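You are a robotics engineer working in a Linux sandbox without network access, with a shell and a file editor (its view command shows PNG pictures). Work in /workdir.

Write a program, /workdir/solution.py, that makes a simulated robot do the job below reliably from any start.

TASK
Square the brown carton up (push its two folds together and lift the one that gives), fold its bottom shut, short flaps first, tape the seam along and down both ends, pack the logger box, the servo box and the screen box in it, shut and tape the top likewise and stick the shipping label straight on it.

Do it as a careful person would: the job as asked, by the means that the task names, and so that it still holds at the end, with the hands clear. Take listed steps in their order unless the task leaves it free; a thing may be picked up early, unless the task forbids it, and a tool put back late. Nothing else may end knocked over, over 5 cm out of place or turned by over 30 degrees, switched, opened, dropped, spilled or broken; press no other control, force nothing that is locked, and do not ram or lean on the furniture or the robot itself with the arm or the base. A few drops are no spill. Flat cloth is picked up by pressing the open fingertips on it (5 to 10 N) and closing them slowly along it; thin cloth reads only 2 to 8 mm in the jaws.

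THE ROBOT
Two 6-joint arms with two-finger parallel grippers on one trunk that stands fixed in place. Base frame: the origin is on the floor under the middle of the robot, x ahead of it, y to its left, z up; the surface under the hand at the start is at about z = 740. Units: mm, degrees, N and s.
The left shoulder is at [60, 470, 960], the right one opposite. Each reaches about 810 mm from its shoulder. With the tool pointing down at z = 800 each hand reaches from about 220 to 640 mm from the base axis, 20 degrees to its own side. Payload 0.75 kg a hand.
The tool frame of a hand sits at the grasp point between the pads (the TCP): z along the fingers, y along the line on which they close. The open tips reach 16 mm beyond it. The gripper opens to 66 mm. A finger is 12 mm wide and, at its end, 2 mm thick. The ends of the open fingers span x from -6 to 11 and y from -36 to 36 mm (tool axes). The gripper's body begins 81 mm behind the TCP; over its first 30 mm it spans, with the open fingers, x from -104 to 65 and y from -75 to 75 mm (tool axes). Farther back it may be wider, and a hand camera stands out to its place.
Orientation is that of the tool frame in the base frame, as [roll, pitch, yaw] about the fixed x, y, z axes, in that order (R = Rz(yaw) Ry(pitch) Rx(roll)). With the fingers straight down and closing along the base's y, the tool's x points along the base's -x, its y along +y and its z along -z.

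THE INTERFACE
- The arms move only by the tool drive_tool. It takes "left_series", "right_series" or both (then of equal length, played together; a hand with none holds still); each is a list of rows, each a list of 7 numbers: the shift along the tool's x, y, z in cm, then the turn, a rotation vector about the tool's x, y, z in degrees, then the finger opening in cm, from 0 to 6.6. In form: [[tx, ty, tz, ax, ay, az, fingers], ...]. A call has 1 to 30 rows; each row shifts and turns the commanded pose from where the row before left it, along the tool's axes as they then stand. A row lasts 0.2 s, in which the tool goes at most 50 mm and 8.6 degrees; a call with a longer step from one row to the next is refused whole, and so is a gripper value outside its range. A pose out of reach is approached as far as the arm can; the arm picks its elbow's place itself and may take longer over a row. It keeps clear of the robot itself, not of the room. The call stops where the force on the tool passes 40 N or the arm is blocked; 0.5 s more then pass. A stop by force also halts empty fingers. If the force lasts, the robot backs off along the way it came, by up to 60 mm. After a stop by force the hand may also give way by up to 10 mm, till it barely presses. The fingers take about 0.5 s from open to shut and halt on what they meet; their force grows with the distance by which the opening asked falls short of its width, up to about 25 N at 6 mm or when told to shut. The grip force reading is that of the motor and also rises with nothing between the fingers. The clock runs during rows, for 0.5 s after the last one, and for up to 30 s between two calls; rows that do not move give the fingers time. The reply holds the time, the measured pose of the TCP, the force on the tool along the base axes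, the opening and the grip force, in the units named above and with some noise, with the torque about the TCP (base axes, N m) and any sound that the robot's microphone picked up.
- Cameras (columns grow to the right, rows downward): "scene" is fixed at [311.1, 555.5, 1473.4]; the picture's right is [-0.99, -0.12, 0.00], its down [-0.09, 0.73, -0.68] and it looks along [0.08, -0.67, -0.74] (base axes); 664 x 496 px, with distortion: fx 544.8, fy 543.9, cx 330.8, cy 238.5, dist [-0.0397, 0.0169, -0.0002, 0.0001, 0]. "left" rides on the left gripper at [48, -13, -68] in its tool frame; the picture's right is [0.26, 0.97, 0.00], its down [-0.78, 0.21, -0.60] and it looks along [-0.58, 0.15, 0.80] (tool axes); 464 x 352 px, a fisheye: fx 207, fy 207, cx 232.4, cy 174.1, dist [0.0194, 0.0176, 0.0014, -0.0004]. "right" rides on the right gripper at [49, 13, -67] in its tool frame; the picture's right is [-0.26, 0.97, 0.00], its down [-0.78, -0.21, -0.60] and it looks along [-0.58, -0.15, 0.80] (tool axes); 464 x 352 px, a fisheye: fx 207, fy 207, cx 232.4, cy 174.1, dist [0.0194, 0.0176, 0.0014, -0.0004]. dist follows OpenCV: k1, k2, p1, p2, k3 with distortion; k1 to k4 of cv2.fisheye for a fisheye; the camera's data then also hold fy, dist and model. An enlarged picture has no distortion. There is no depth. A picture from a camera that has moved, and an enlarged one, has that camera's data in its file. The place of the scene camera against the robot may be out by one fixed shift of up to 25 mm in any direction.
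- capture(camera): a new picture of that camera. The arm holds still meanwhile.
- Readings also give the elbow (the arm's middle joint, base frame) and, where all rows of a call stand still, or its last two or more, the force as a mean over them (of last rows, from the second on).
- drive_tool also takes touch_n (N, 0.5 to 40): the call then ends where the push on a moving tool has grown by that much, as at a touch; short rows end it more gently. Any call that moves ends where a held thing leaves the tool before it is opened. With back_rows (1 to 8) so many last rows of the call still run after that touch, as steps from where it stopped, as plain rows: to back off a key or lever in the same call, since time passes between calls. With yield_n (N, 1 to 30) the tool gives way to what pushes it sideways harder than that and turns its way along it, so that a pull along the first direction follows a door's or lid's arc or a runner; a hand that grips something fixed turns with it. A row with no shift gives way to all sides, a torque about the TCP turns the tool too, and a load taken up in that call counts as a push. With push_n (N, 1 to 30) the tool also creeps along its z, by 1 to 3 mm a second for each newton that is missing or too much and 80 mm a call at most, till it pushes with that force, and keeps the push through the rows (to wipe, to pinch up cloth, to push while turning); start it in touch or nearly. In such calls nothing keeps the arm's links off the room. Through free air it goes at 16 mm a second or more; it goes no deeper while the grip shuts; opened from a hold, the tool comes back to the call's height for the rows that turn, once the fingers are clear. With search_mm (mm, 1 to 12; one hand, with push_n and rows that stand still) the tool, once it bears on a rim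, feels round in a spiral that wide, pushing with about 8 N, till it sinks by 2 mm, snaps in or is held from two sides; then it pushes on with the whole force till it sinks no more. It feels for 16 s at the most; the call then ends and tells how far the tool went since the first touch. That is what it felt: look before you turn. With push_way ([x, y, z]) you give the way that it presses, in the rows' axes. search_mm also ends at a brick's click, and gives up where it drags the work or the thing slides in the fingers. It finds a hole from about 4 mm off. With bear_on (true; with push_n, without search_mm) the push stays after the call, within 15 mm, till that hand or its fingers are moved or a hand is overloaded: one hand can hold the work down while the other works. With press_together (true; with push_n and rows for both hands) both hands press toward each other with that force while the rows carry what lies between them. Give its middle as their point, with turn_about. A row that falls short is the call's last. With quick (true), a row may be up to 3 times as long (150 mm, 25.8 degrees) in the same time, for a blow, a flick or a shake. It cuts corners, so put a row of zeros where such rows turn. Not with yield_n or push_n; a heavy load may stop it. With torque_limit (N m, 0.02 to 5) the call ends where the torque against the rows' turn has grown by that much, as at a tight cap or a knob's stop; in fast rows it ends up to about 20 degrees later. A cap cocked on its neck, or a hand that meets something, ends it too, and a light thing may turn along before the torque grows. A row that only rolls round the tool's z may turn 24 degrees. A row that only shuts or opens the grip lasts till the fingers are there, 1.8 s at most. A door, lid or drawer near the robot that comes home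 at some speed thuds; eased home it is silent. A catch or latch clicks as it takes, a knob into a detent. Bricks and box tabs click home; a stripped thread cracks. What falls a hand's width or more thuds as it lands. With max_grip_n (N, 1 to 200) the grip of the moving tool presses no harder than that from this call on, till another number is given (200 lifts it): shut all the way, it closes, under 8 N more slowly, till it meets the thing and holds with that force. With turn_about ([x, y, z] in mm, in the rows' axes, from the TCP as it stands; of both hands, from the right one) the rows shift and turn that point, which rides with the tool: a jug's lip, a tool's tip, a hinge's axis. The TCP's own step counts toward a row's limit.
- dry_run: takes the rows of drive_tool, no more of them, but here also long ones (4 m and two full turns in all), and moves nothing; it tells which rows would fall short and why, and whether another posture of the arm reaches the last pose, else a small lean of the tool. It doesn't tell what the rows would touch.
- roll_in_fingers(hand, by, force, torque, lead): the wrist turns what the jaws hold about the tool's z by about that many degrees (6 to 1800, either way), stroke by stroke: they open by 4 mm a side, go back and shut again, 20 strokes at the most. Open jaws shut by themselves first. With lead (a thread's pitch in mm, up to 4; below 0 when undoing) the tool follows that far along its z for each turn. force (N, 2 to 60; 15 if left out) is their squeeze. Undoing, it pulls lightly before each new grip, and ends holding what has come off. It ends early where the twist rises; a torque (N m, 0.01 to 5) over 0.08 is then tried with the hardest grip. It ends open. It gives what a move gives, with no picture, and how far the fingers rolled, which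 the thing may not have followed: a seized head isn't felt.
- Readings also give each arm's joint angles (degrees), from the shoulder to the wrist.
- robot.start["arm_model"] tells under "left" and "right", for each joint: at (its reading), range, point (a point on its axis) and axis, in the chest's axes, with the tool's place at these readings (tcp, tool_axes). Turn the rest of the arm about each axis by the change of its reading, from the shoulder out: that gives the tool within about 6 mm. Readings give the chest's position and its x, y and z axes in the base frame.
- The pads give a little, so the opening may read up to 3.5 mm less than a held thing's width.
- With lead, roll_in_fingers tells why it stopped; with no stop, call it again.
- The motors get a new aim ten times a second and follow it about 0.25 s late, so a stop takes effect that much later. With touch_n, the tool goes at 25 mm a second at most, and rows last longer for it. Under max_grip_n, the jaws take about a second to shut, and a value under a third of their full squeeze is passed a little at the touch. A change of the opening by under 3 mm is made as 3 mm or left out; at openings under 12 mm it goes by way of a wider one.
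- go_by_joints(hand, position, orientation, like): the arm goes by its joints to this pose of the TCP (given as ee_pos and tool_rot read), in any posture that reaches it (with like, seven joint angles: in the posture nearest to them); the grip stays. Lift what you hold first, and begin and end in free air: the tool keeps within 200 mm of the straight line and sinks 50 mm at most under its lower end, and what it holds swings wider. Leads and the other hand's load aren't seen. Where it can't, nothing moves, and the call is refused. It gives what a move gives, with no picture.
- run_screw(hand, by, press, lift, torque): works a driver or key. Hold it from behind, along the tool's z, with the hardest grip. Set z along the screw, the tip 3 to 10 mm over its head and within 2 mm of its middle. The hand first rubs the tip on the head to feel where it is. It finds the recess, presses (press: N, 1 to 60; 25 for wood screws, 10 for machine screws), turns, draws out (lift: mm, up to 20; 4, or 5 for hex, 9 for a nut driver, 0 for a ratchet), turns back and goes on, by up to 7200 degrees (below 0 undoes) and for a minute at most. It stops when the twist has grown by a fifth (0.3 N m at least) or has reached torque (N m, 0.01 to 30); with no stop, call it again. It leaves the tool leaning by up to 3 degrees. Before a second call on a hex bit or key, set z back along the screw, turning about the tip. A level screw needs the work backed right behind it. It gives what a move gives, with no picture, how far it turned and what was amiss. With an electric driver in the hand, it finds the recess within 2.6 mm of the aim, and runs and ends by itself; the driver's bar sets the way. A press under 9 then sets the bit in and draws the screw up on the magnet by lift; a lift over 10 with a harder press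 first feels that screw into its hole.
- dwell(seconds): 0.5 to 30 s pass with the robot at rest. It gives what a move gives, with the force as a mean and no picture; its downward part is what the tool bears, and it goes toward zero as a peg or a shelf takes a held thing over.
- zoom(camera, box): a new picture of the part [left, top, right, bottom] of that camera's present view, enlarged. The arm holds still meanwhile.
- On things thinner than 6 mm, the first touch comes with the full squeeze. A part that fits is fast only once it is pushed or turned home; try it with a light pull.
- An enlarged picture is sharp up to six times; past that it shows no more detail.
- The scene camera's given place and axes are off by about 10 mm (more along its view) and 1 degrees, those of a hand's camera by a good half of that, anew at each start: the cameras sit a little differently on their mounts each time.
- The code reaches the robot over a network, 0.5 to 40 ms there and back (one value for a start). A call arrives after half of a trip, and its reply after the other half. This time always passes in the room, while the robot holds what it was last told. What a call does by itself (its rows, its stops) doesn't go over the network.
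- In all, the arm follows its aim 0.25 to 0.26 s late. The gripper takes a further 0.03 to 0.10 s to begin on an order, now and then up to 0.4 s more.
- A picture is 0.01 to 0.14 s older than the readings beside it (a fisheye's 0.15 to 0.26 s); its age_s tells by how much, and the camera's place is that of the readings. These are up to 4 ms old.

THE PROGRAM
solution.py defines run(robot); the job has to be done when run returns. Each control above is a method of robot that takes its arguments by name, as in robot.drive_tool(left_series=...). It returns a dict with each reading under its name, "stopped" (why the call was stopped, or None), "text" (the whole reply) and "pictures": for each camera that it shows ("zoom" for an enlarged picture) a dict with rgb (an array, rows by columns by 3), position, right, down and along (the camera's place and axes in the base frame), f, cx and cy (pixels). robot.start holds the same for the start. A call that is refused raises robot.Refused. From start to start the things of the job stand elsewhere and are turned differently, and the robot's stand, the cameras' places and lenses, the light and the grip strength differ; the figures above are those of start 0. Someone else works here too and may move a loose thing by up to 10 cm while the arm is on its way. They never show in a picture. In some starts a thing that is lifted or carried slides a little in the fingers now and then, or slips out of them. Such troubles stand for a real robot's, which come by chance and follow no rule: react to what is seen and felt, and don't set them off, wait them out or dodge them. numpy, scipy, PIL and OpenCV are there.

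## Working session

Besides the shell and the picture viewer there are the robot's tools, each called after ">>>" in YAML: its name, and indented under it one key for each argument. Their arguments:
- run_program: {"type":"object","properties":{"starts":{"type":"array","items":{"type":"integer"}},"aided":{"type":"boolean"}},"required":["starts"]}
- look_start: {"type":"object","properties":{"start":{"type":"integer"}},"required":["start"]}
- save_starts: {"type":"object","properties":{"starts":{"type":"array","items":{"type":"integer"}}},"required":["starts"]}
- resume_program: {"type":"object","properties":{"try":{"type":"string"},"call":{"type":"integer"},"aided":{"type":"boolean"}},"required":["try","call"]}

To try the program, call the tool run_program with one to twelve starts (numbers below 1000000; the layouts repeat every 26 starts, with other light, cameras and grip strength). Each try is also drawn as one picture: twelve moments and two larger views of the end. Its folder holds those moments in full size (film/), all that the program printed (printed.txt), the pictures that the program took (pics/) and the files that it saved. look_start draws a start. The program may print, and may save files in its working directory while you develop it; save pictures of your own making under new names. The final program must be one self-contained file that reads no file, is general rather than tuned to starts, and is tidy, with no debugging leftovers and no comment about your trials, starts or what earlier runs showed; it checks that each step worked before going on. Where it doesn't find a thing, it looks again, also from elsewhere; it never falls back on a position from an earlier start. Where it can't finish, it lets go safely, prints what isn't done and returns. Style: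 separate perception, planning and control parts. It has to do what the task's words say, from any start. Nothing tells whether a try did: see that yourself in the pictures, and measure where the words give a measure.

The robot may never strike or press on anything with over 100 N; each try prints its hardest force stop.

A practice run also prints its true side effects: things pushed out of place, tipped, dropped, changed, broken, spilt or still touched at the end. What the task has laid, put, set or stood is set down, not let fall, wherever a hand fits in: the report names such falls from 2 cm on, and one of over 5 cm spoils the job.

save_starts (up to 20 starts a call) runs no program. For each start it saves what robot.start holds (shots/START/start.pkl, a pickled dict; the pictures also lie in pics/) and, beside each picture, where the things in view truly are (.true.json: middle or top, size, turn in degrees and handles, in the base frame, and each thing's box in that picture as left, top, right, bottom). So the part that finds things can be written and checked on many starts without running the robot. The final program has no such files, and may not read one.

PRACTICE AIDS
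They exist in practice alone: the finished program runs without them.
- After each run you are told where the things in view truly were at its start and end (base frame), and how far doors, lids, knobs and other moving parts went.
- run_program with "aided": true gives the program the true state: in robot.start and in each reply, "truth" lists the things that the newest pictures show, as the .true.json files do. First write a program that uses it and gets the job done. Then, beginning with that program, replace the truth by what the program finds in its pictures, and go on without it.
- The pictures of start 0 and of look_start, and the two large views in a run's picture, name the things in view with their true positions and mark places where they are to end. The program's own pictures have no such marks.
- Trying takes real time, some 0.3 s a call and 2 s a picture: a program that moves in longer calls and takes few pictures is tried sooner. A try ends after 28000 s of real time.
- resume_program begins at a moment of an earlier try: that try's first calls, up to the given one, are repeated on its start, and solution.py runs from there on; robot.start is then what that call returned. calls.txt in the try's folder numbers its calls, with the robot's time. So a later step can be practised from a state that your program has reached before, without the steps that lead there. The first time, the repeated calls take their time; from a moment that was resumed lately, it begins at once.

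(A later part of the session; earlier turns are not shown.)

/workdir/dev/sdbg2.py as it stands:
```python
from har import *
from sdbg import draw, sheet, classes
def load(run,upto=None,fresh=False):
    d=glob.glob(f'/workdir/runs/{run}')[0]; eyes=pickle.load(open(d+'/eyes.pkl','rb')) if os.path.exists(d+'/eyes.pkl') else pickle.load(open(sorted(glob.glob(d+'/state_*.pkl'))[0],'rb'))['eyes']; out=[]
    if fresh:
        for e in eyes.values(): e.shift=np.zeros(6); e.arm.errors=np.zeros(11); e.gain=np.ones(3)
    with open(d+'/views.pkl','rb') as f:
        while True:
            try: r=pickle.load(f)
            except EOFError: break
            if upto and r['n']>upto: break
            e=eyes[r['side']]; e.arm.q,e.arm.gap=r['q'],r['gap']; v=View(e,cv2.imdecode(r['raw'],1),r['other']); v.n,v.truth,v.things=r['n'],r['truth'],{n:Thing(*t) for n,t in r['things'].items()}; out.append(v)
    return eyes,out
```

```bash
cd /workdir; cat dev/see.py
```

```text
"""perception"""
import cv2
from functools import partial
from scipy.ndimage import map_coordinates, uniform_filter1d
from plan import *

BOARD, FLAP = 3.5, 75.0
MAT = vec(.30, .45, .336)


def colours(rgb):
    """Masks of the colours that the things of the job have, in a balanced picture."""
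    h, s, v = cv2.cvtColor(cv2.GaussianBlur(rgb, (0, 0), .6), cv2.COLOR_RGB2HSV).transpose(2, 0, 1)
    return dict(card=(h > 18) & (h < 47) & (s > .3) & (v > .2), teal=(h > 160) & (h < 192) & (s > .55) & (v > .12),
                blue=(h > 194) & (h < 232) & (s > .58) & (v > .1), white=(s < .23) & (v > .42) & ((h < 100) | (h > 170) | (s < .13)),
                red=((h < 19) | (h > 325)) & (s > .4) & (v > .06), roll=((h < 46) | (h > 345)) & (s > .48) & (v > .13),
                table=(h > 95) & (h < 230) & (s > .2) & (s < .6) & (v > .15), mat=(h > 95) & (h < 170) & (s > .2) & (s < .5) & (v > .15))


class Eye:
    """A hand's camera: its lens, its colour balance and its place on the hand."""

    def __init__(self, arm, picture):
        self.arm, self.f, self.centre = arm, vec(picture['f'], picture['fy']), vec(picture['cx'], picture['cy'])
        self.mount = arm.reading.inv() @ Pose(picture['position'], np.c_[picture['right'], picture['down'], picture['along']])
        self.shift = np.zeros(6)
        self.gain = np.ones(3)
        self.angle = np.linspace(0, 1.6, 800)
        self.radius = self.angle * np.polyval([*picture['dist'][::-1], 1], self.angle ** 2)

    def pixels(self, q):
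        r = np.hypot(q[..., 0], q[..., 1]) + 1e-9
        return q[..., :2] * (np.interp(np.arctan2(r, q[..., 2]), self.angle, self.radius) / r)[..., None] * self.f + self.centre

    def rays(self, uv):
        d = (uv - self.centre) / self.f
        r = np.linalg.norm(d, axis=-1, keepdims=True) + 1e-9
        angle = np.interp(r, self.radius, self.angle)
        return np.concatenate([d / r * np.sin(angle), np.cos(angle)], -1)

    def balance(self, views):
        """Set the colour balance by the green mat."""
        rgb = np.vstack([v.raw[::2, ::2] for v in views]).astype(np.float32) / 255
        for _ in range(2):
            mat = colours(rgb * self.gain.astype(np.float32))['mat']
            self.gain = MAT / np.median(rgb[mat], 0)
        for v in views:
            v.develop()


class View:
    """A picture, with the arm's readings and the parts of it that the robot itself does not cover."""

    def __init__(self, eye, rgb, other=None):
        self.eye, self.q, self.gap, self.slop = eye, eye.arm.q, eye.arm.gap, np.zeros(6)
        self.raw, self.other = rgb, other
        self.develop()
        self.place()
        self.cover()

    def develop(self):
        self.rgb = (self.raw * self.eye.gain / 255).astype(np.float32)
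        self.masks = colours(self.rgb)

    def place(self):
        arm = self.eye.arm
        tool, points, dirs = chain(arm.side, self.q + arm.offset)
        self.tool, self.points, self.dirs = arm.base @ tool, points[[0, 1, 2, 3, 4, 5, 0, 0]], np.vstack([dirs, X, Y])
        self.pose = (self.tool @ self.eye.mount.nudged(self.eye.shift)).nudged(self.slop)

    def cover(self):
        rows, columns = self.rgb.shape[:2]
        free = np.zeros((rows, columns), np.uint8)
        cv2.circle(free, self.eye.centre.astype(int), int(self.eye.f[0] * 1.08), 1, -1)
        free[:3] = free[rows - 25:] = 0
        mount = self.eye.mount.nudged(self.eye.shift)
        free[self.eye.rays(np.indices((columns, rows)).T) @ mount.R[2] < .17] = 0
        for s in (1, -1):
            finger = (np.vstack([FINGER, FINGER[-4:] - 22 * Z]) + Y * self.gap / 2) * vec(1, s, 1)
            outline = cv2.convexHull(self.eye.pixels(mount.local(finger)).astype(np.int32))
            cv2.fillPoly(free, [outline], 0)
            cv2.polylines(free, [outline], True, 0, 9)
        for ball in () if self.other is None else self.other:
            if self.pose.local(ball[:3])[2] > 0:
                cv2.circle(free, self.pixels(ball[:3]).astype(int), int(self.eye.f[0] * ball[3] / norm(ball[:3] - self.pose.p)) + 2, 0, -1)
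        self.free = free

    def pixels(self, points):
        return self.eye.pixels(self.pose.local(points))

    def read(self, image, uv):
        return map_coordinates(image.astype(np.float32), [uv[..., 1], uv[..., 0]], order=1)


class Thing:
    """A model made of blocks. shape(state) gives (pose, half size, colour) of each; spread is how unsure the state is."""

    def __init__(self, shape, state, spread, level=TABLE, turns=()):
        self.shape, self.state, self.spread = shape, np.array(state, float), np.array(spread, float)
        self.level, self.turns, self.share = level, turns, 0

    def blocks(self, change=0):
        parts = self.shape(self.state + change)
        return np.array([b[0].p for b in parts]), np.array([b[0].R for b in parts]), np.array([b[1] for b in parts]), [b[2] for b in parts]


def stand(state, z=TABLE):
    return Pose((state[0], state[1], z), turn(Z * state[2]))


def flat(pose):
    return vec(*pose.p[:2], atand(pose.R[1, 0], pose.R[0, 0]))


def carton_slabs(skew=90., flaps=np.zeros(8)):
    """(pose, half size) of each wall, its bottom flap and its top flap; x runs along the carton, y to its top."""
    d = vec(cosd(skew), 0, sind(skew)) * 75
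    hinges = [-110 * X - d, 110 * X - d, 110 * X + d, -110 * X + d]
    slabs = []
    for i in range(4):
        a, b = hinges[i], hinges[(i + 1) % 4]
        along = unit(b - a)
        inward = cross(along, Y)
        length, height = norm(b - a) / 2, (45.5, 41.7)[i % 2]
        middle = (a + b - inward * BOARD) / 2
        slabs.append((Pose(middle, np.c_[along, Y, inward]), vec(length, height, BOARD / 2)))
        for end, fold in ((-Y, flaps[i]), (Y, flaps[i + 4])):
            out = end * cosd(fold) + inward * sind(fold)
            slabs.append((Pose(middle + end * height + out * FLAP / 2, np.c_[along, out, cross(along, out)]),
                          vec(length - BOARD, FLAP / 2, BOARD / 2)))
    return slabs


def lying_carton(state):
    """x, y and turn of the wall that lies on the table, and the angle at its folds."""
    frame = stand(state, TABLE + BOARD) @ Pose(vec(cosd(state[3]), 0, sind(state[3])) * 75)
    return [(frame @ pose, half, 'card') for pose, half in carton_slabs(state[3])]


UPRIGHT = np.c_[-Y, -Z, X]


def placed_carton(attitude, height, lower, state):
    """x, y and turn of its middle, the angle at its folds and those of the near, right, far and left flap of one end."""
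    frame = stand(state, height) @ Pose(R=attitude)
    return [(frame @ pose, half, 'card') for pose, half in carton_slabs(state[3], np.r_[state[4:], [lower] * 4])]


def box_shape(size, colour, state):
    return [(stand(state, TABLE + size[2] / 2), vec(*size) / 2, colour)]


def first_hits(origin, rays, centres, frames, halves):
    """Distance along each ray to each block (inf where it misses)."""
    o = np.einsum('bi,bij->bj', origin - centres, frames)[:, None]
    d = rays @ frames
    d = np.where(np.abs(d) < 1e-9, 1e-9, d)
    middle, half = -o / d, halves[:, None] / np.abs(d)
    enter, leave = (middle - half).max(2), (middle + half).min(2)
    return np.where((enter < leave) & (enter > 0), enter, np.inf)


def outline(view, centres, frames, halves, names, step=5):
    """Points where one colour ends in the view: block, place on it, pixel and outward direction."""
    eye = np.einsum('bi,bij->bj', view.pose.p - centres, frames)
    block, place, way = [], [], []
    for b, (o, h) in enumerate(zip(eye, halves)):
        for axis in np.flatnonzero((h > 4) & (names[b] != 'dark')):
            i, j = (axis + 1) % 3, (axis + 2) % 3
            n = int(np.clip(2 * h[axis] * view.eye.f[0] / norm(o) / step, 2, 30))
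            for si, sj in ((1, 1), (1, -1), (-1, 1), (-1, -1)):
                if (si * o[i] > h[i]) != (sj * o[j] > h[j]):
                    p = np.zeros((n, 3))
                    p[:, axis], p[:, i], p[:, j] = np.linspace(-1, 1, n + 2)[1:-1] * h[axis], si * h[i], sj * h[j]
                    block += [b] * n
                    way += [axis] * n
                    place.append(p)
    block, place = np.array(block), np.vstack(place)
    points = centres[block] + np.einsum('nij,nj->ni', frames[block], place)
    uv = view.pixels(points)
    along = view.pixels(points + frames[block, :, way]) - uv
    out = np.c_[-along[:, 1], along[:, 0]] / (np.linalg.norm(along, axis=1, keepdims=True) + 1e-9)
    keep = view.read(view.free, uv) > .99
    block, place, uv, out = block[keep], place[keep], uv[keep], out[keep]
    def first(offset):
        t = first_hits(view.pose.p, view.eye.rays(uv + out * offset) @ view.pose.R.T, centres, frames, halves)
        return np.where(np.isfinite(t.min(0)), t.argmin(0), -1)
    out[first(.1) == block] *= -1
    kinds = np.array([*names, ''])
    keep = (first(-.1) == block) & (kinds[first(.1)] != kinds[block]) & (kinds[first(2.5)] != kinds[block])
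    return block[keep], place[keep], uv[keep], out[keep]


def edges(view, kinds, uv, out, reach):
    """How far along out each colour truly ends (pixels), and whether that could be told."""
    s = np.arange(-reach - 4, reach + 4.1, .5)
    line = uv[:, None] + out[:, None] * s[:, None]
    inside = np.zeros(line.shape[:2])
    for kind in set(kinds):
        inside[kinds == kind] = view.read(view.masks[kind], line[kinds == kind])
    share, free = uniform_filter1d(inside, 5), uniform_filter1d(view.read(view.free, line), 9)
    score = share[:, 4:-12] * (1 - share[:, 12:-4]) * (free[:, 8:-8] > .99)
    best = (score * (1 - .3 * (s[8:-8] / reach) ** 2)).argmax(1)
    rows = np.arange(len(uv))
    offset, good = s[8:-8][best], score[rows, best] > .6
    for _ in range(2):
        near = uv[:, None] + out[:, None] * (offset[:, None] + np.linspace(-2.5, 2.5, 11))[..., None]
        profile = np.stack([view.read(view.rgb[..., c], near) for c in range(3)], -1)
        contrast = profile[:, :2].mean(1) - profile[:, -2:].mean(1)
        mix = np.einsum('nkc,nc->nk', profile - profile[:, -2:].mean(1, keepdims=True), contrast) / (np.sum(contrast ** 2, 1, keepdims=True) + 1e-9)
        offset = offset + np.clip(np.clip(mix, 0, 1)[:, 1:-1].sum(1) * .5 - 2.25, -1.5, 1.5)
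    return offset, good & (np.linalg.norm(contrast, axis=1) > .06)


SLOP = vec(.5, .5, .5, .1, .1, .1)
ARM_SPREAD, MOUNT_SPREAD = vec(.6, .6, .6, 2, 1.2, 4, 2.5, 2.5, 2.5, .5, .5), vec(6, 6, 8, .6, .6, .6)


def fit(views, things, reaches, calibrate=False, slop=SLOP, around=(), doubt=1):
    """Bring the things' outlines onto the pictures' edges; gives for each thing the share of its outline that was found."""
    hiding = [(*t.blocks()[:3], ['dark'] * len(t.blocks()[3])) for t in around]
    eyes = list(dict.fromkeys(v.eye for v in views)) if calibrate else []
    groups = [(t, 'state', t.spread * doubt) for t in things] + [(v, 'slop', slop) for v in views]
    groups += [g for e in eyes for g in ((e.arm, 'errors', ARM_SPREAD), (e, 'shift', MOUNT_SPREAD))]
    ends = np.cumsum([len(g[2]) for g in groups])
    span = {g[0]: slice(end - len(g[2]), end) for g, end in zip(groups, ends)}
    spread = np.concatenate([g[2] for g in groups]) + 1e-6
    x = np.concatenate([getattr(owner, name) for owner, name, _ in groups])
    prior = np.where(np.arange(len(x)) < ends[len(things) - 1], x, 0)
    for reach in reaches:
        parts = [t.blocks() for t in things] + hiding
        centres, frames, halves = (np.concatenate([p[k] for p in parts]) for k in range(3))
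        names, owner = np.concatenate([p[3] for p in parts]), np.concatenate([[k] * len(p[3]) for k, p in enumerate(parts)])
        first = np.cumsum([0] + [len(p[3]) for p in parts])
        moves = [(k, span[t].start + i, *(a - b for a, b in zip(t.blocks(np.eye(len(t.state))[i] * .01)[:2], parts[k])))
                 for k, t in enumerate(things) for i in np.flatnonzero(t.spread)]
        rows, errors, whose, tried = [], [], [], np.zeros(len(things))
        for v in views:
            block, place, uv, out = outline(v, centres, frames, halves, names)
            tried += np.bincount(owner[block], minlength=len(things))
            if not len(block):
                continue
            offset, good = edges(v, names[block], uv, out, reach)
            block, place, uv, out = block[good], place[good], uv[good], out[good]
            points = centres[block] + np.einsum('nij,nj->ni', frames[block], place)
            slope = np.stack([((v.pixels(points + d * .1) - uv) * out).sum(1) * 10 for d in np.eye(3)], 1)
            J = np.zeros((len(block), len(x)))
            for k, column, shift, swing in moves:
                mine = owner[block] == k
                b = block[mine] - first[k]
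                J[mine, column] = ((shift[b] + np.einsum('nij,nj->ni', swing[b], place[mine])) * slope[mine]).sum(1) * 100
            camera = -np.c_[slope, np.radians(np.cross(points - v.pose.p, slope))]
            J[:, span[v]] = camera
            if calibrate:
                J[:, span[v.eye]] = np.c_[camera[:, :3] @ v.tool.R, camera[:, 3:] @ v.tool.R]
                turns = camera @ np.c_[np.radians(np.cross(v.dirs, v.pose.p - v.points)), v.dirs].T
                J[:, span[v.eye.arm]] = np.c_[turns[:, :6], camera[:, :3], turns[:, 6:]]
            rows.append(J), errors.append(offset[good]), whose.append(owner[block])
        if not rows:
            return np.zeros(len(things))
        J, error, whose = np.vstack(rows), np.concatenate(errors), np.concatenate(whose)
        step = np.zeros(len(x))
        for scale in (reach / 2, reach / 4, reach / 6):
            weight = 1 / (1 + ((error - J @ step) / max(scale, .4)) ** 2) / max(scale, .6) ** 2
            normal = J.T @ (J * weight[:, None]) + np.diag(spread ** -2)
            step = np.linalg.solve(normal, J.T @ (error * weight) + (prior - x) / spread ** 2)
        x = x + step
        for item, name, _ in groups:
            setattr(item, name, x[span[item]])
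        for v in views:
            v.place()
    fit.last = dict(normal=normal - np.diag(spread ** -2), error=error - J @ step, cov=np.linalg.inv(normal), span=span, whose=whose, tried=tried) #dbg
    return np.bincount(whose[np.abs(error - J @ step) < 1], minlength=len(things)) / np.maximum(tried, 12)


ROLLER = vec(142, -51, 0)
GUN_PARTS = [(Pose((-88, -17, 0)), vec(65, 10, 20), 'roll')] + [
    (Pose((38, 7.5, 0), turn(Z * a)), vec(54.5, 10.8, 25), 'roll') for a in np.arange(0, 180, 22.5)] + [(Pose(ROLLER), vec(11, 11, 25), 'dark')]


def gun_shape(state):
    return [(stand(state, TABLE + 29) @ pose, half, colour) for pose, half, colour in GUN_PARTS]


def label_shape(state):
    frame = stand(state, TABLE + 75)
    return [(frame, vec(57, 38, .3), 'white'), (frame @ Pose((26, 0, -38)), vec(59, 60, 37), 'dark')]


GRID = np.stack(np.meshgrid(np.arange(60, 820, 4.), np.arange(-760, 760, 4.), indexing='ij'), -1)


def solid(mask, convex):
    """The mask without the holes that print leaves in it."""
    mask = cv2.morphologyEx(mask.astype(np.uint8), cv2.MORPH_CLOSE, np.ones((5, 5)))
    for contour in cv2.findContours(mask, cv2.RETR_EXTERNAL, cv2.CHAIN_APPROX_SIMPLE)[0]:
        if cv2.contourArea(contour) < 8000:
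            cv2.fillPoly(mask, [cv2.convexHull(contour) if convex else contour], 1)
    return mask


def search(views, thing, taken=()):
    """Likely states of a thing, best first, from where its colour fills all views at the height of its top."""
    centres, frames, halves, names = Thing(thing.shape, np.r_[0, 0, 0, thing.state[3:]], thing.spread).blocks()
    points = np.dstack([GRID, np.full(GRID.shape[:2], thing.level)])
    hits, seen = np.zeros((2, *GRID.shape[:2]), np.float32)
    for v in views:
        uv = v.pixels(points)
        sight = v.pose.p - points
        free = v.read(v.free, uv) * (sight[..., 2] / np.linalg.norm(sight, axis=2)) ** 3
        hits += free * v.read(solid(v.masks[names[0]], names[0] in ('teal', 'blue')), uv)
        seen += free
    filled = (hits / (seen + .05)) ** 2
    for block in taken:
        filled[depth(points.reshape(-1, 3), block).reshape(filled.shape) < 4] = 0
    corners = centres[:, None] + np.einsum('bij,bkj->bki', frames, halves[:, None] * np.array(list(np.ndindex(2, 2, 2))) * 2 - halves[:, None])
    corners, found = corners[np.array(names) == names[0]], []
    size = int(np.abs(corners[..., :2]).max() * 1.5 / 4) + 8
    for angle in thing.turns:
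        inside = np.zeros((2 * size + 1,) * 2, np.uint8)
        for part in corners @ turn(Z * angle).T:
            cv2.fillConvexPoly(inside, cv2.convexHull(np.int32(np.round(part[:, 1::-1] / 4 + size))), 1)
        rim = cv2.dilate(inside, np.ones((9, 9))) - inside
        score = cv2.filter2D(filled, -1, inside / inside.sum() - rim / rim.sum(), borderType=cv2.BORDER_CONSTANT)
        at = np.unravel_index(score.argmax(), score.shape)
        found.append((score[at], np.r_[GRID[at], angle, thing.state[3:]]))
    return [state for _, state in sorted(found, key=lambda f: -f[0])]


def clutter(views, known):
    """For each place of the grid, the distance to the nearest one that shows neither bare table nor a known block."""
    points = np.dstack([GRID, np.full(GRID.shape[:2], TABLE)])
    bare = np.zeros(GRID.shape[:2], bool)
    for v in views:
        uv = v.pixels(points)
        bare |= v.read(v.free & cv2.erode(v.masks['table'].astype(np.uint8), np.ones((3, 3))), uv) > .99
    for pose, half in known:
        bare |= depth(points.reshape(-1, 3), (pose, half + 80 * Z)).reshape(bare.shape) < 15
    return 4 * cv2.distanceTransform(cv2.morphologyEx(bare.astype(np.uint8), cv2.MORPH_CLOSE, np.ones((6, 6))), cv2.DIST_L2, 3)


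def taped(views, top):
    """For each millimetre up the near end, along the seam and down the far end: whether tape is seen on it."""
    s, x = np.meshgrid(np.arange(-170., 171), (-46, -38, -12, 12, 38, 46))
    down = np.maximum(np.abs(s) - 113.5, 0)
    points = top.at(np.dstack([x, np.clip(s, -113.5, 113.5), 1.75 - down]))
    outward = np.where(down[..., None] > 0, np.sign(s)[..., None] * top.R[:, 1], Z)
    votes = np.zeros(s.shape[1])
    for v in views:
        sight, uv = v.pose.p - points, v.pixels(points)
        facing = (outward * sight).sum(2) / np.linalg.norm(sight, axis=2) * v.read(v.free, uv)
        pale = v.read(v.rgb[..., 2], uv) / (v.read(v.rgb[..., 0], uv) + .01)
        votes += np.where(pale[2:4].max(0) < .65 * np.median(pale[[0, 1, 4, 5]], 0), 1, -1) * np.maximum(facing.min(0) - .15, 0)
    return uniform_filter1d(votes, 5) > 0


BOXES = {'logger box': (vec(120, 55, 40), 'teal'), 'servo box': (vec(75, 50, 34), 'blue'), 'screen box': (vec(80, 50, 30), 'white')}
SURE = .45


class Scene:
    """The things of the job, and where they were last seen."""

    def __init__(self):
        spread = (20, 20, 10)
        self.things = {'carton': Thing(lying_carton, (0, 0, 0, 2.5), (*spread, .1), TABLE + 6, range(-170, -9, 5)),
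                       'label': Thing(label_shape, (0, 0, 0), spread, TABLE + 75, range(-60, 61, 10)),
                       'tape gun': Thing(gun_shape, (0, 0, 0), spread, TABLE + 50, range(0, 360, 10))}
        for name, (size, colour) in BOXES.items():
            self.things[name] = Thing(partial(box_shape, size, colour), (0, 0, 0), spread, TABLE + size[2] - 2, range(0, 180, 10))
        self.known = set()

    def __getitem__(self, name):
        return self.things[name]

    def others(self, *names):
        return [t for n, t in self.things.items() if n in self.known and n not in names]

    def blocks(self, *but):
        return [b[:2] for t in self.others(*but) for b in t.shape(t.state)]

    def survey(self, views):
        """Find all things, and with their help the errors of the arms and the cameras; gives the names of those not found."""
        eyes = dict.fromkeys(v.eye for v in views)
        for eye in eyes:
            eye.balance([v for v in views if v.eye is eye])
        self.known.clear()
        carton = self['carton']
        carton.state = search(views, carton)[0]
        if fit(views, [carton], (30, 25, 20, 12, 8, 5, 3), True, 2 * SLOP)[0] > SURE:
            for v in views:
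                v.cover()
            for name in self.things:
                self.find(name, views)
            fit(views, self.others(), (3, 2, 2), True)
            self.clutter = clutter(views, self.blocks())
        return [n for n in self.things if n not in self.known]

    def bare(self, points):
        """Whether these places are well away from the table's edge and from all that is no part of the job."""
        return map_coordinates(self.clutter, ((points[:, :2] - GRID[0, 0]) / 4).T, order=0).min() > 35

    def set_carton(self, attitude, height, lower, state):
        spread = (20, 20, 10, 2, 6, 6, 6, 6)
        self.things['carton'] = Thing(partial(placed_carton, attitude, height, lower), state, spread, height, range(int(state[2]) - 45, int(state[2]) + 46, 5))

    def track(self, name, views, reaches=(6, 4, 3, 2), start=None, doubt=1):
        """Fit a thing from where it is believed to be; True if the pictures bear the result out."""
        thing = self[name]
        before, thing.state = thing.state, thing.state if start is None else start
        thing.share = fit(views, [thing], reaches, around=self.others(name), doubt=doubt)[0]
        if thing.share < SURE:
            thing.state = before
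            return False
        self.known.add(name)
        return True

    def find(self, name, views):
        """Search the whole table for a thing."""
        taken = [] if name == 'carton' else [(pose, half + 40 * Z) for pose, half in self.blocks(name, 'carton')]
        return any(self.track(name, views, (10, 6, 4, 3, 2), state) for state in search(views, self[name], taken)[:3])
```

```bash
cd /workdir; cat dev/har.py
```

```text
"""development harness: logs, truth, resume"""
import pickle, glob, os, time, traceback, sys
from job2 import *
np.set_printoptions(precision=1, suppress=True, linewidth=220)
def f0(a): return '['+' '.join(f'{x:.0f}' for x in a)+']'
def f1(a): return '['+' '.join(f'{x:.1f}' for x in a)+']'
TN={'label':'shipping label','tape gun':'red tape gun'}
WALLS=('front','right','back','left')
class Dev(Job):
    def __init__(s,robot):
        s.n=0; s.truth={}; s.fresh=set(); s.at=0; s.f=open('log.txt','a',buffering=1); s.t0=time.time()
        if robot.start.get('clock',1)>1:
            s.robot,s.reply=robot,robot.start; best=1e9
            st=os.getcwd().split('_start')[-1].split('_')[0]
            for f in sorted(glob.glob(f'/workdir/runs/*_start{st}/key_*.pkl'),key=os.path.getmtime)[-150:]:
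                k=pickle.load(open(f,'rb')); d=abs(k[0]-s.reply['clock'])*.02+np.abs(k[1]-s.key()).sum()*.1
                if d<=best: best,g=d,f
            s.__dict__.update(pickle.load(open(g.replace('key_','state_'),'rb')))
            for a in s.arms.values(): a.read(robot.start)
            s.log('resumed',g,round(best,2))
        else: super().__init__(robot)
        s.upd(robot.start)
    def key(s): return np.r_[s.reply['left_ee_pos'],s.reply['right_ee_pos']]
    def save(s,tag):
        s.log('SAVED',tag,'call',s.n)
        pickle.dump((s.reply['clock'],s.key()),open(f'key_{tag}.pkl','wb'))
        pickle.dump({k:v for k,v in s.__dict__.items() if k not in('robot','reply','f','t0')},open(f'state_{tag}.pkl','wb'))
    def log(s,*a): print(f"[{s.n} {s.reply['clock']:.0f}s]",*[f1(x) if isinstance(x,np.ndarray) and x.ndim==1 else f'{x:.2f}' if isinstance(x,float) else x for x in a],file=s.f)
    def upd(s,r):
        if r.get('truth'): s.fresh={t['name'] for t in r['truth']}
        for t in r.get('truth',[]) or []: s.truth[t['name']]=t
    def call(s,name,**k):
        s.n+=1; r=super().call(name,**k); s.upd(r)
        if r.get('stopped'): s.log('STOP',r['stopped'][:110])
        for l in r['text'].split('\n'):
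            if any(w in l for w in('sound','heard','microph','short','out of reach')): s.log('>>',l[:160])
        return r
    def look(s,side):
        v=super().look(side); v.n=s.n
        with open('views.pkl','ab') as f: pickle.dump(dict(n=s.n,side=side,raw=cv2.imencode('.png',v.raw)[1],q=v.q,gap=v.gap,other=v.other,truth={n:s.truth[n] for n in s.fresh},
              things={n:(t.shape,t.state.copy(),t.spread.copy(),t.level,t.turns) for n,t in s.scene.things.items()}),f)
        return v
    def keep(s,tag,x): pickle.dump(s.eyes,open('eyes.pkl','wb')); s.log(*[f'{h} {f1(s[h].errors)} {f1(s.eyes[h].shift)}' for h in SIDES])
    def show(s,tag='',*hs): s.log(tag,*[f'| {h[0].upper()} {f0(s[h].pose.p)} e{f0(s[h].error)} F{f0(s[h].force)} g{s[h].gap:.0f}' for h in hs or SIDES])
    def now(s,n): return s.truth.get('brown carton '+n,{}).get('now',np.nan)
    def true_carton(s):
        T={n:s.truth[n] for n in s.fresh}
        nm=[('brown carton' if (w,p)==('front','wall') else f'brown carton {w} {p}') for w in WALLS for p in('wall','bottom flap','top flap')]
        th=[T[n]['now'] if 'back' not in n else 180-T[n]['now'] for n in nm[3::3] if n in T]
        if not th or sum(n in T for n in nm)<4: return None,'?'
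        fl=[T.get(n,{}).get('now',0) for n in nm[1::3]+nm[2::3]]
        S=carton_slabs(th[0],fl); A=np.array([x[0].p for x,n in zip(S,nm) if n in T]); B=np.array([T[n]['centre'] for n in nm if n in T])
        R=Rotation.align_vectors(B-B.mean(0),A-A.mean(0))[0].as_matrix(); P=Pose(B.mean(0)-R@A.mean(0),R)
        g=lambda L:' '.join(f"{T[n]['now']:.0f}" if n in T else '-' for n in L)
        fw=P.at(-75*cosd(th[0]),0,-75*sind(th[0]))
        return P,f"c{f1(P.p)} fw{f0(fw)} u{atand(R[1,0],R[0,0]):.1f}/{R[2,0]:.2f} vz{R[2,1]:.2f} th{th[0]:.1f} bot {g(nm[1::3])} top {g(nm[2::3])}"
    def flaps(s):
        if s.truth:
            if not any('carton' in n for n in s.fresh): s.call('capture',camera='scene')
            s.log('   true',s.true_carton()[1])
    def compare(s,name):
        t=s.scene[name]; k=s.truth.get(TN.get(name,name)); tr=''
        if name=='carton': tr=s.true_carton()[1] if s.truth else ''
        elif k:
            yaw=k['yaw']+(90 if name=='label' or (name in BOXES and k['size'][1]>k['size'][0]) else 0)
            tr=f"err {f1(np.r_[t.state[:2]-k['centre'][:2],wrap(t.state[2]-yaw,360 if name=='tape gun' else 180)])} z{k['centre'][2]:.0f} t{k.get('tilt')}"+('' if TN.get(name,name) in s.fresh else ' (old)')
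        s.log('  see',name,t.state,f'share {t.share:.2f}',tr)
    def in_hand(s,name,side):
        k=s.truth.get(TN.get(name,name))
        if k: s.log('  in hand',name,s[side].pose.local(vec(*k['centre'])),'tilt',k.get('tilt'),'gap',s[side].gap,'' if TN.get(name,name) in s.fresh else '(old)')
    def peek(s):
        s.look('right')
        if not s.truth: return
        s.call('capture',camera='scene')
        t=s.truth['red tape gun']; P=s['right'].pose; p=P.local(vec(*t['centre'])); d=P.local(vec(*t['handles'][0]))-p
        pv=atand(-d[2],d[0]); ip=atand(-d[1],np.hypot(d[0],d[2]))-10.5
        J=Pose(p,turn(Y*(pv-37.5))@GUN_HELD.R@turn(Z*ip)); G=s.opening().inv()@P@J
        s.log(f"   gun p{f0(p)} pv{pv:.0f} ip{ip:.1f} roller{f0(G.at(ROLLER))} ph{atand(-G.R[2,0],G.R[1,0]):.0f} gap{s['right'].gap:.0f}",s.true_carton()[1])
    def label_truth(s,top):
        if s.truth:
            s.call('capture',camera='scene'); t=s.truth['shipping label']; P=s.true_carton()[0]
            s.log('label',P.local(vec(*t['centre'])),'yaw',wrap(t['yaw']-atand(P.R[1,0],P.R[0,0]),90),t['tilt'],t['foot_top_z'])
    def go(s,last=99):
        steps=s.steps(); ok='ok'
        try:
            while s.at<min(last,len(steps)):
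                s.log('=====',steps[s.at][0]); steps[s.at][1](); s.at+=1; s.save(s.at)
        except Failed as e: ok=f'FAILED {steps[s.at][0]}: {e}'; s.log(ok)
        except Exception: ok='CRASH '+traceback.format_exc()[-300:]; s.log(traceback.format_exc())
        print(ok,f"| {s.n} calls {s.reply['clock']:.0f}s sim {time.time()-s.t0:.0f}s real")
```

```bash
cd /workdir; cat tmp/raw.py; cat tmp/L; ls runs | tail -20; ls runs/106_start39 runs/106_start39/film | head -60; tmp/L 39 'taping' 70 230
```

```text
import sys; sys.path.insert(0,'/workdir/dev')
from sdbg2 import *
ims=[]
for spec in sys.argv[1:]:
    run,ns=spec.split(':'); eyes,V=load(run)
    for n in ns.split(','):
        v=min(V,key=lambda v:abs(v.n-int(n))); im=np.uint8(np.clip(v.rgb*1.2,0,1)**.8*255); im=cv2.resize(im,None,fx=1.4,fy=1.4,interpolation=cv2.INTER_CUBIC); cv2.putText(im,f'{run} {v.n} {v.eye.arm.side}',(2,14),0,.5,(255,255,255)); ims.append(im)
sheet(ims,min(3,len(ims)),w=620)
#!/bin/bash
# L START [from-pattern] [n] [width]: newest log of that start
d=$(ls -d /workdir/runs/*_start$1 | sort | tail -1)
grep -v -E "enter |SAVED" $d/log.txt | awk -v p="${2:-.}" '$0~p{f=1} f' | head -${3:-60} | sed 's/ c\[[^]]*\] fw\[[^]]*\]//; s/ vz[-0-9.]*//; s/ top [-0-9 ]*$//; s/\.0\b//g; s/ [0-9]*s\]/]/' | cut -c1-${4:-150}
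096_start0
096_start13
096_start8
097_start8
098_start8
099_start8
100_start8
101_start8
102_start8
103_start8
104_start8
105_start8
106_start26
106_start27
106_start29
106_start30
106_start33
106_start35
106_start39
106_start47
runs/106_start39:
calls.txt
eyes.pkl
film
film.png
key_1.pkl
key_2.pkl
key_3.pkl
key_4.pkl
key_5.pkl
key_6.pkl
key_gun397.pkl
key_gun520.pkl
key_gun636.pkl
log.txt
pics
printed.txt
solution.py
state_1.pkl
state_2.pkl
state_3.pkl
state_4.pkl
state_5.pkl
state_6.pkl
state_gun397.pkl
state_gun520.pkl
state_gun636.pkl
views.pkl

runs/106_start39/film:
00_0s.png
01_46s.png
02_128s.png
03_207s.png
04_404s.png
05_572s.png
06_626s.png
07_722s.png
08_768s.png
09_870s.png
10_919s.png
11_968s.png
[341] ===== taping the bottom
[349]   see carton [336.4 -152 -48.7 92.4 47.3 82.9 0.8 81.1] share 0.78 u-138.8/-0.00 th92.3 bot 49 89 0 85
[358] pinned | L [284 -155 920] e[-1 -1 1 -1 -0 -1] F[1 -10 12] g0 | R [436 -159 1012] e[1 -0 1 -0 -0 0] F[-4 -4 -5] g36
[358]    true u-138.8/0.00 th92.4 bot 90 90 0 90
[370] both | L [283 -154 920] e[-2 -0 1 -1 -0 -1] F[-0 -4 13] g0 | R [386 -102 924] e[-3 4 0 0 -1 -1] F[12 10 11] g36
[370]    true u-138.8/-0.00 th92.4 bot 90 90 90 90
[377] left only | L [331 -208 947] e[-0 -1 1 -0 -0 -0] F[1 -4 12] g64 | R [450 -173 1054] e[1 0 -0 -0 0 -0] F[7 7 4] g36
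[377]    true u-138.8/-0.00 th92.4 bot 90 90 90 90
[381]   see carton [336.2 -151 -48.4 92.3 90 90 90 90] share 1.00 u-138.8/-0.00 th92.4 bot 90 90 90 90
[386]   see tape gun [459.6 -547.7 35.7] share 0.69 err [-0.4 2.3 0.7] z769 t0
[391] gap 22.00
[397]    gun p[-40 18 29] pv39 ip-0.2 roller[438 -72 -116] ph41 gap22 u-138.8/-0.00 th92.4 bot 89 90 90 90
[405]    gun p[-38 16 37] pv42 ip-0.8 roller[-17 135 -51] ph80 gap22 u-138.7/0.00 th92.4 bot 89 90 90 90
[406] roll [125 -50 78 0 0 0] e [-0.1 -0.4 2.5] [-0 -0.1 -0.3] F [5.3 25.4 -1] gap 22.00
[407] >> heard: rip
[407] roll [95 13.3 78 4 90 13] e [5.9 7.5 -9.2] [1.3 -0.9 1.3] F [-4.8 -14.5 -9.3] gap 24.50
[410]    gun p[-36 26 37] pv44 ip8.9 roller[-18 121 3] ph72 gap24 u-138.7/-0.00 th92.4 bot 89 90 90 90
[411] >> heard: rip
[411] roll [45 13.3 78 4 90 13] e [0.6 2 1.2] [1 -0.3 0.1] F [3.7 14.9 7.7] gap 25.60
[414] >> heard: rip, rip
[414] roll [-70 13.3 78 4 90 13] e [-0.9 0.2 1.9] [0.3 0.1 0.2] F [2 10.7 5.4] gap 25.60
[420]    gun p[-35 28 36] pv43 ip11.8 roller[-20 -41 15] ph69 gap26 u-138.7/0.00 th92.3 bot 90 90 90 90
[421] >> heard: rip, rip
[421] roll [-132 8 76 0 90 8] e [-2.9 -0.4 5.2] [-0.1 0.6 -0.1] F [3 9.2 4.4] gap 24.80
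[422] roll [-133 -7 37 0 180 0] e [0.2 2.5 3.9] [0.6 -0.2 0.1] F [5.6 5.2 1] gap 23.80
[426] roll [-125 -7 37 0 180 0] e [-2.7 2.6 2.9] [1 -0.2 0.3] F [-4.2 -6.3 -0.4] gap 23.80
[429]    gun p[-36 25 39] pv46 ip8.2 roller[-32 -100 15] ph28 gap24 u-138.7/0.00 th92.4 bot 90 90 90 90
[430] roll [-125 -48 41 -11 180 7] e [0.8 11 14.4] [3.4 -0.6 0.3] F [-0.3 -4 9.8] gap 24.50
[433]    gun p[-36 26 39] pv47 ip9 roller[-35 -69 14] ph19 gap24 u-138.7/-0.00 th92.4 bot 90 90 90 90
[434] roll [-125 -48 51 -11 180 5] e [-2.6 10.5 11.8] [3.3 -0.8 1.6] F [-4 -6 3.4] gap 26.60
[435] roll [-125 -48 55 -11 180 5] e [-3.4 10.3 11.8] [3.2 -0.2 1.4] F [-2.6 -8.1 6.7] gap 27.70
[436] roll [-125 -48 59 -11 180 5] e [-2.9 9.9 11.3] [3.2 -0.2 1.5] F [-3.5 -9.6 8.4] gap 29.50
[439]    gun p[-34 35 37] pv47 ip16.2 roller[-41 -39 15] ph30 gap30 u-138.7/0.00 th92.3 bot 90 90 90 90
[440] >> heard: snap, rip
[444] >> heard: snap
[450]    gun p[-45 20 39] pv42 ip2 roller[433 -28 -144] ph44 gap22 u-138.6/0.00 th92.4 bot - 90 90 -
[456]   see tape gun [466.2 -542.1 36.3] share 0.79 err [0.2 1.9 0.3] z769 t0
[462] tape ............#################################################........
[462] TAPE 0 224 20
[468]   see carton [336.3 -151.3 -48.7 92.6 89.7 90 86.6 89.8] share 0.87 u-138.7/0.00 th92.4 bot 90 90 90 90
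[476]   see carton [335.8 -151 -48.7 92.5 89.7 90 86.6 89.8] share 0.81 u-138.7/0.00 th92.4 bot 90 90 90 90
[482] pinned | L [284 -154 920] e[0 -1 1 -0 -0 -1] F[-3 13 9] g0 | R [435 -158 1011] e[-0 -0 0 0 -0 -0] F[-4 -3 -3] g36
[482]    true u-138.7/-0.00 th92.4 bot 90 90 90 90
[494] both | L [285 -154 920] e[1 -1 1 -0 -0 -0] F[-2 5 10] g0 | R [388 -105 924] e[-0 -0 0 -0 0 0] F[-11 -11 7] g36
[494]    true u-138.8/-0.00 th92.3 bot 90 90 90 90
[500] left only | L [331 -205 947] e[0 1 1 -0 0 -0] F[0 -5 13] g64 | R [449 -173 1054] e[2 -1 0 -0 0 -0] F[-4 -2 -4] g36
[500]    true u-138.7/0.00 th92.4 bot 90 90 90 90
[504]   see carton [338.3 -152.9 -48.7 92.4 90 90 90 90] share 1.00 u-138.7/0.00 th92.3 bot 90 90 90 90
[509]   see tape gun [466.4 -542.1 36.2] share 0.83 err [0.4 1.9 0.2] z769 t0
[514] gap 22.00
[520]    gun p[-40 17 29] pv39 ip-0.4 roller[436 -62 -114] ph41 gap22 u-138.7/0.00 th92.3 bot 90 90 90 90
[528]    gun p[-40 17 29] pv39 ip0.2 roller[-2 135 -49] ph79 gap22 u-138.6/0.00 th92.3 bot 90 90 90 90
[529] roll [125 -50 78 0 0 0] e [-0.4 0.4 -0.1] [0.2 0 -0.1] F [5.5 26.2 -1.7] gap 22.00
[530] >> heard: rip, rip
[530] roll [95 13.3 78 4 90 13] e [4.8 4.2 -10.1] [0.6 -0.7 1.5] F [-4.3 -13.8 -7.5] gap 24.80
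[533]    gun p[-37 27 30] pv42 ip10.7 roller[-9 123 5] ph71 gap25 u-138.6/-0.00 th92.3 bot 90 90 90 90
[534] >> heard: rip
[534] roll [45 13.3 78 4 90 13] e [3.2 1.1 -0.3] [0.8 -0.5 -0] F [4.4 15 6.6] gap 25.20
[537] >> heard: rip, rip
[537] roll [-70 13.3 78 4 90 13] e [-2.2 -4.7 0.8] [-0.9 0.2 -0.3] F [2.2 10.5 5.6] gap 22.00
[543]    gun p[-41 16 29] pv38 ip-0.6 roller[-1 -91 14] ph83 gap22 u-138.7/0.00 th92.3 bot 90 90 90 90
[544] >> heard: rip
[544] roll [-132 8 76 0 90 8] e [-0.9 -8.1 -1.8] [-1.9 0.3 -0.7] F [2.5 10.2 -1] gap 22.00
[545] roll [-133 -7 37 0 180 0] e [-0.3 -6.4 -3.9] [-1.8 1.1 -0.6] F [4 5.5 -1.5] gap 22.30
[547] roll [-125 -7 37 0 180 0] e [-0.9 -0.5 -0.3] [-0 -0.3 0.3] F [-4.8 -7.2 -7.3] gap 22.30
[550]    gun p[-46 14 33] pv39 ip-2.6 roller[-1 -128 -17] ph40 gap22 u-138.7/0.00 th92.3 bot 90 90 90 90
[551] roll [-125 -48 41 -11 180 7] e [3 2.2 0.9] [-0 0.1 -0.7] F [1.5 -6.5 2.2] gap 26.30
[552] >> heard: snap
[554]    gun p[-52 1 29] pv33 ip-15.2 roller[29 -129 -59] ph45 gap26 u-138.7/0.00 th92.3 bot 90 90 90 90
[557]    gun p[-52 1 29] pv33 ip-15.3 roller[29 -129 -59] ph45 gap26 u-138.7/0.00 th92.3 bot 90 90 90 90
```

```bash
cd /workdir; python tmp/raw.py 106_start39:386,392,410,433,456,460; cat shots/0/pics/*scene.true.json | python -c "
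import json,sys
d=json.load(sys.stdin)
L=d if isinstance(d,list) else d.get('things',d)
for t in L:
    if 'gun' in t['name']: print(t)
"
```

```text
{'name': 'red tape gun', 'centre': [458.0, -501.0, 769.0], 'size': [307.0, 125.0, 58.0], 'yaw': 3.0, 'tilt': 0, 'foot_top_z': [740.0, 798.0], 'handles': [[366.0, -523.0, 769.0]], 'box': [267, 69, 390, 120]}
```

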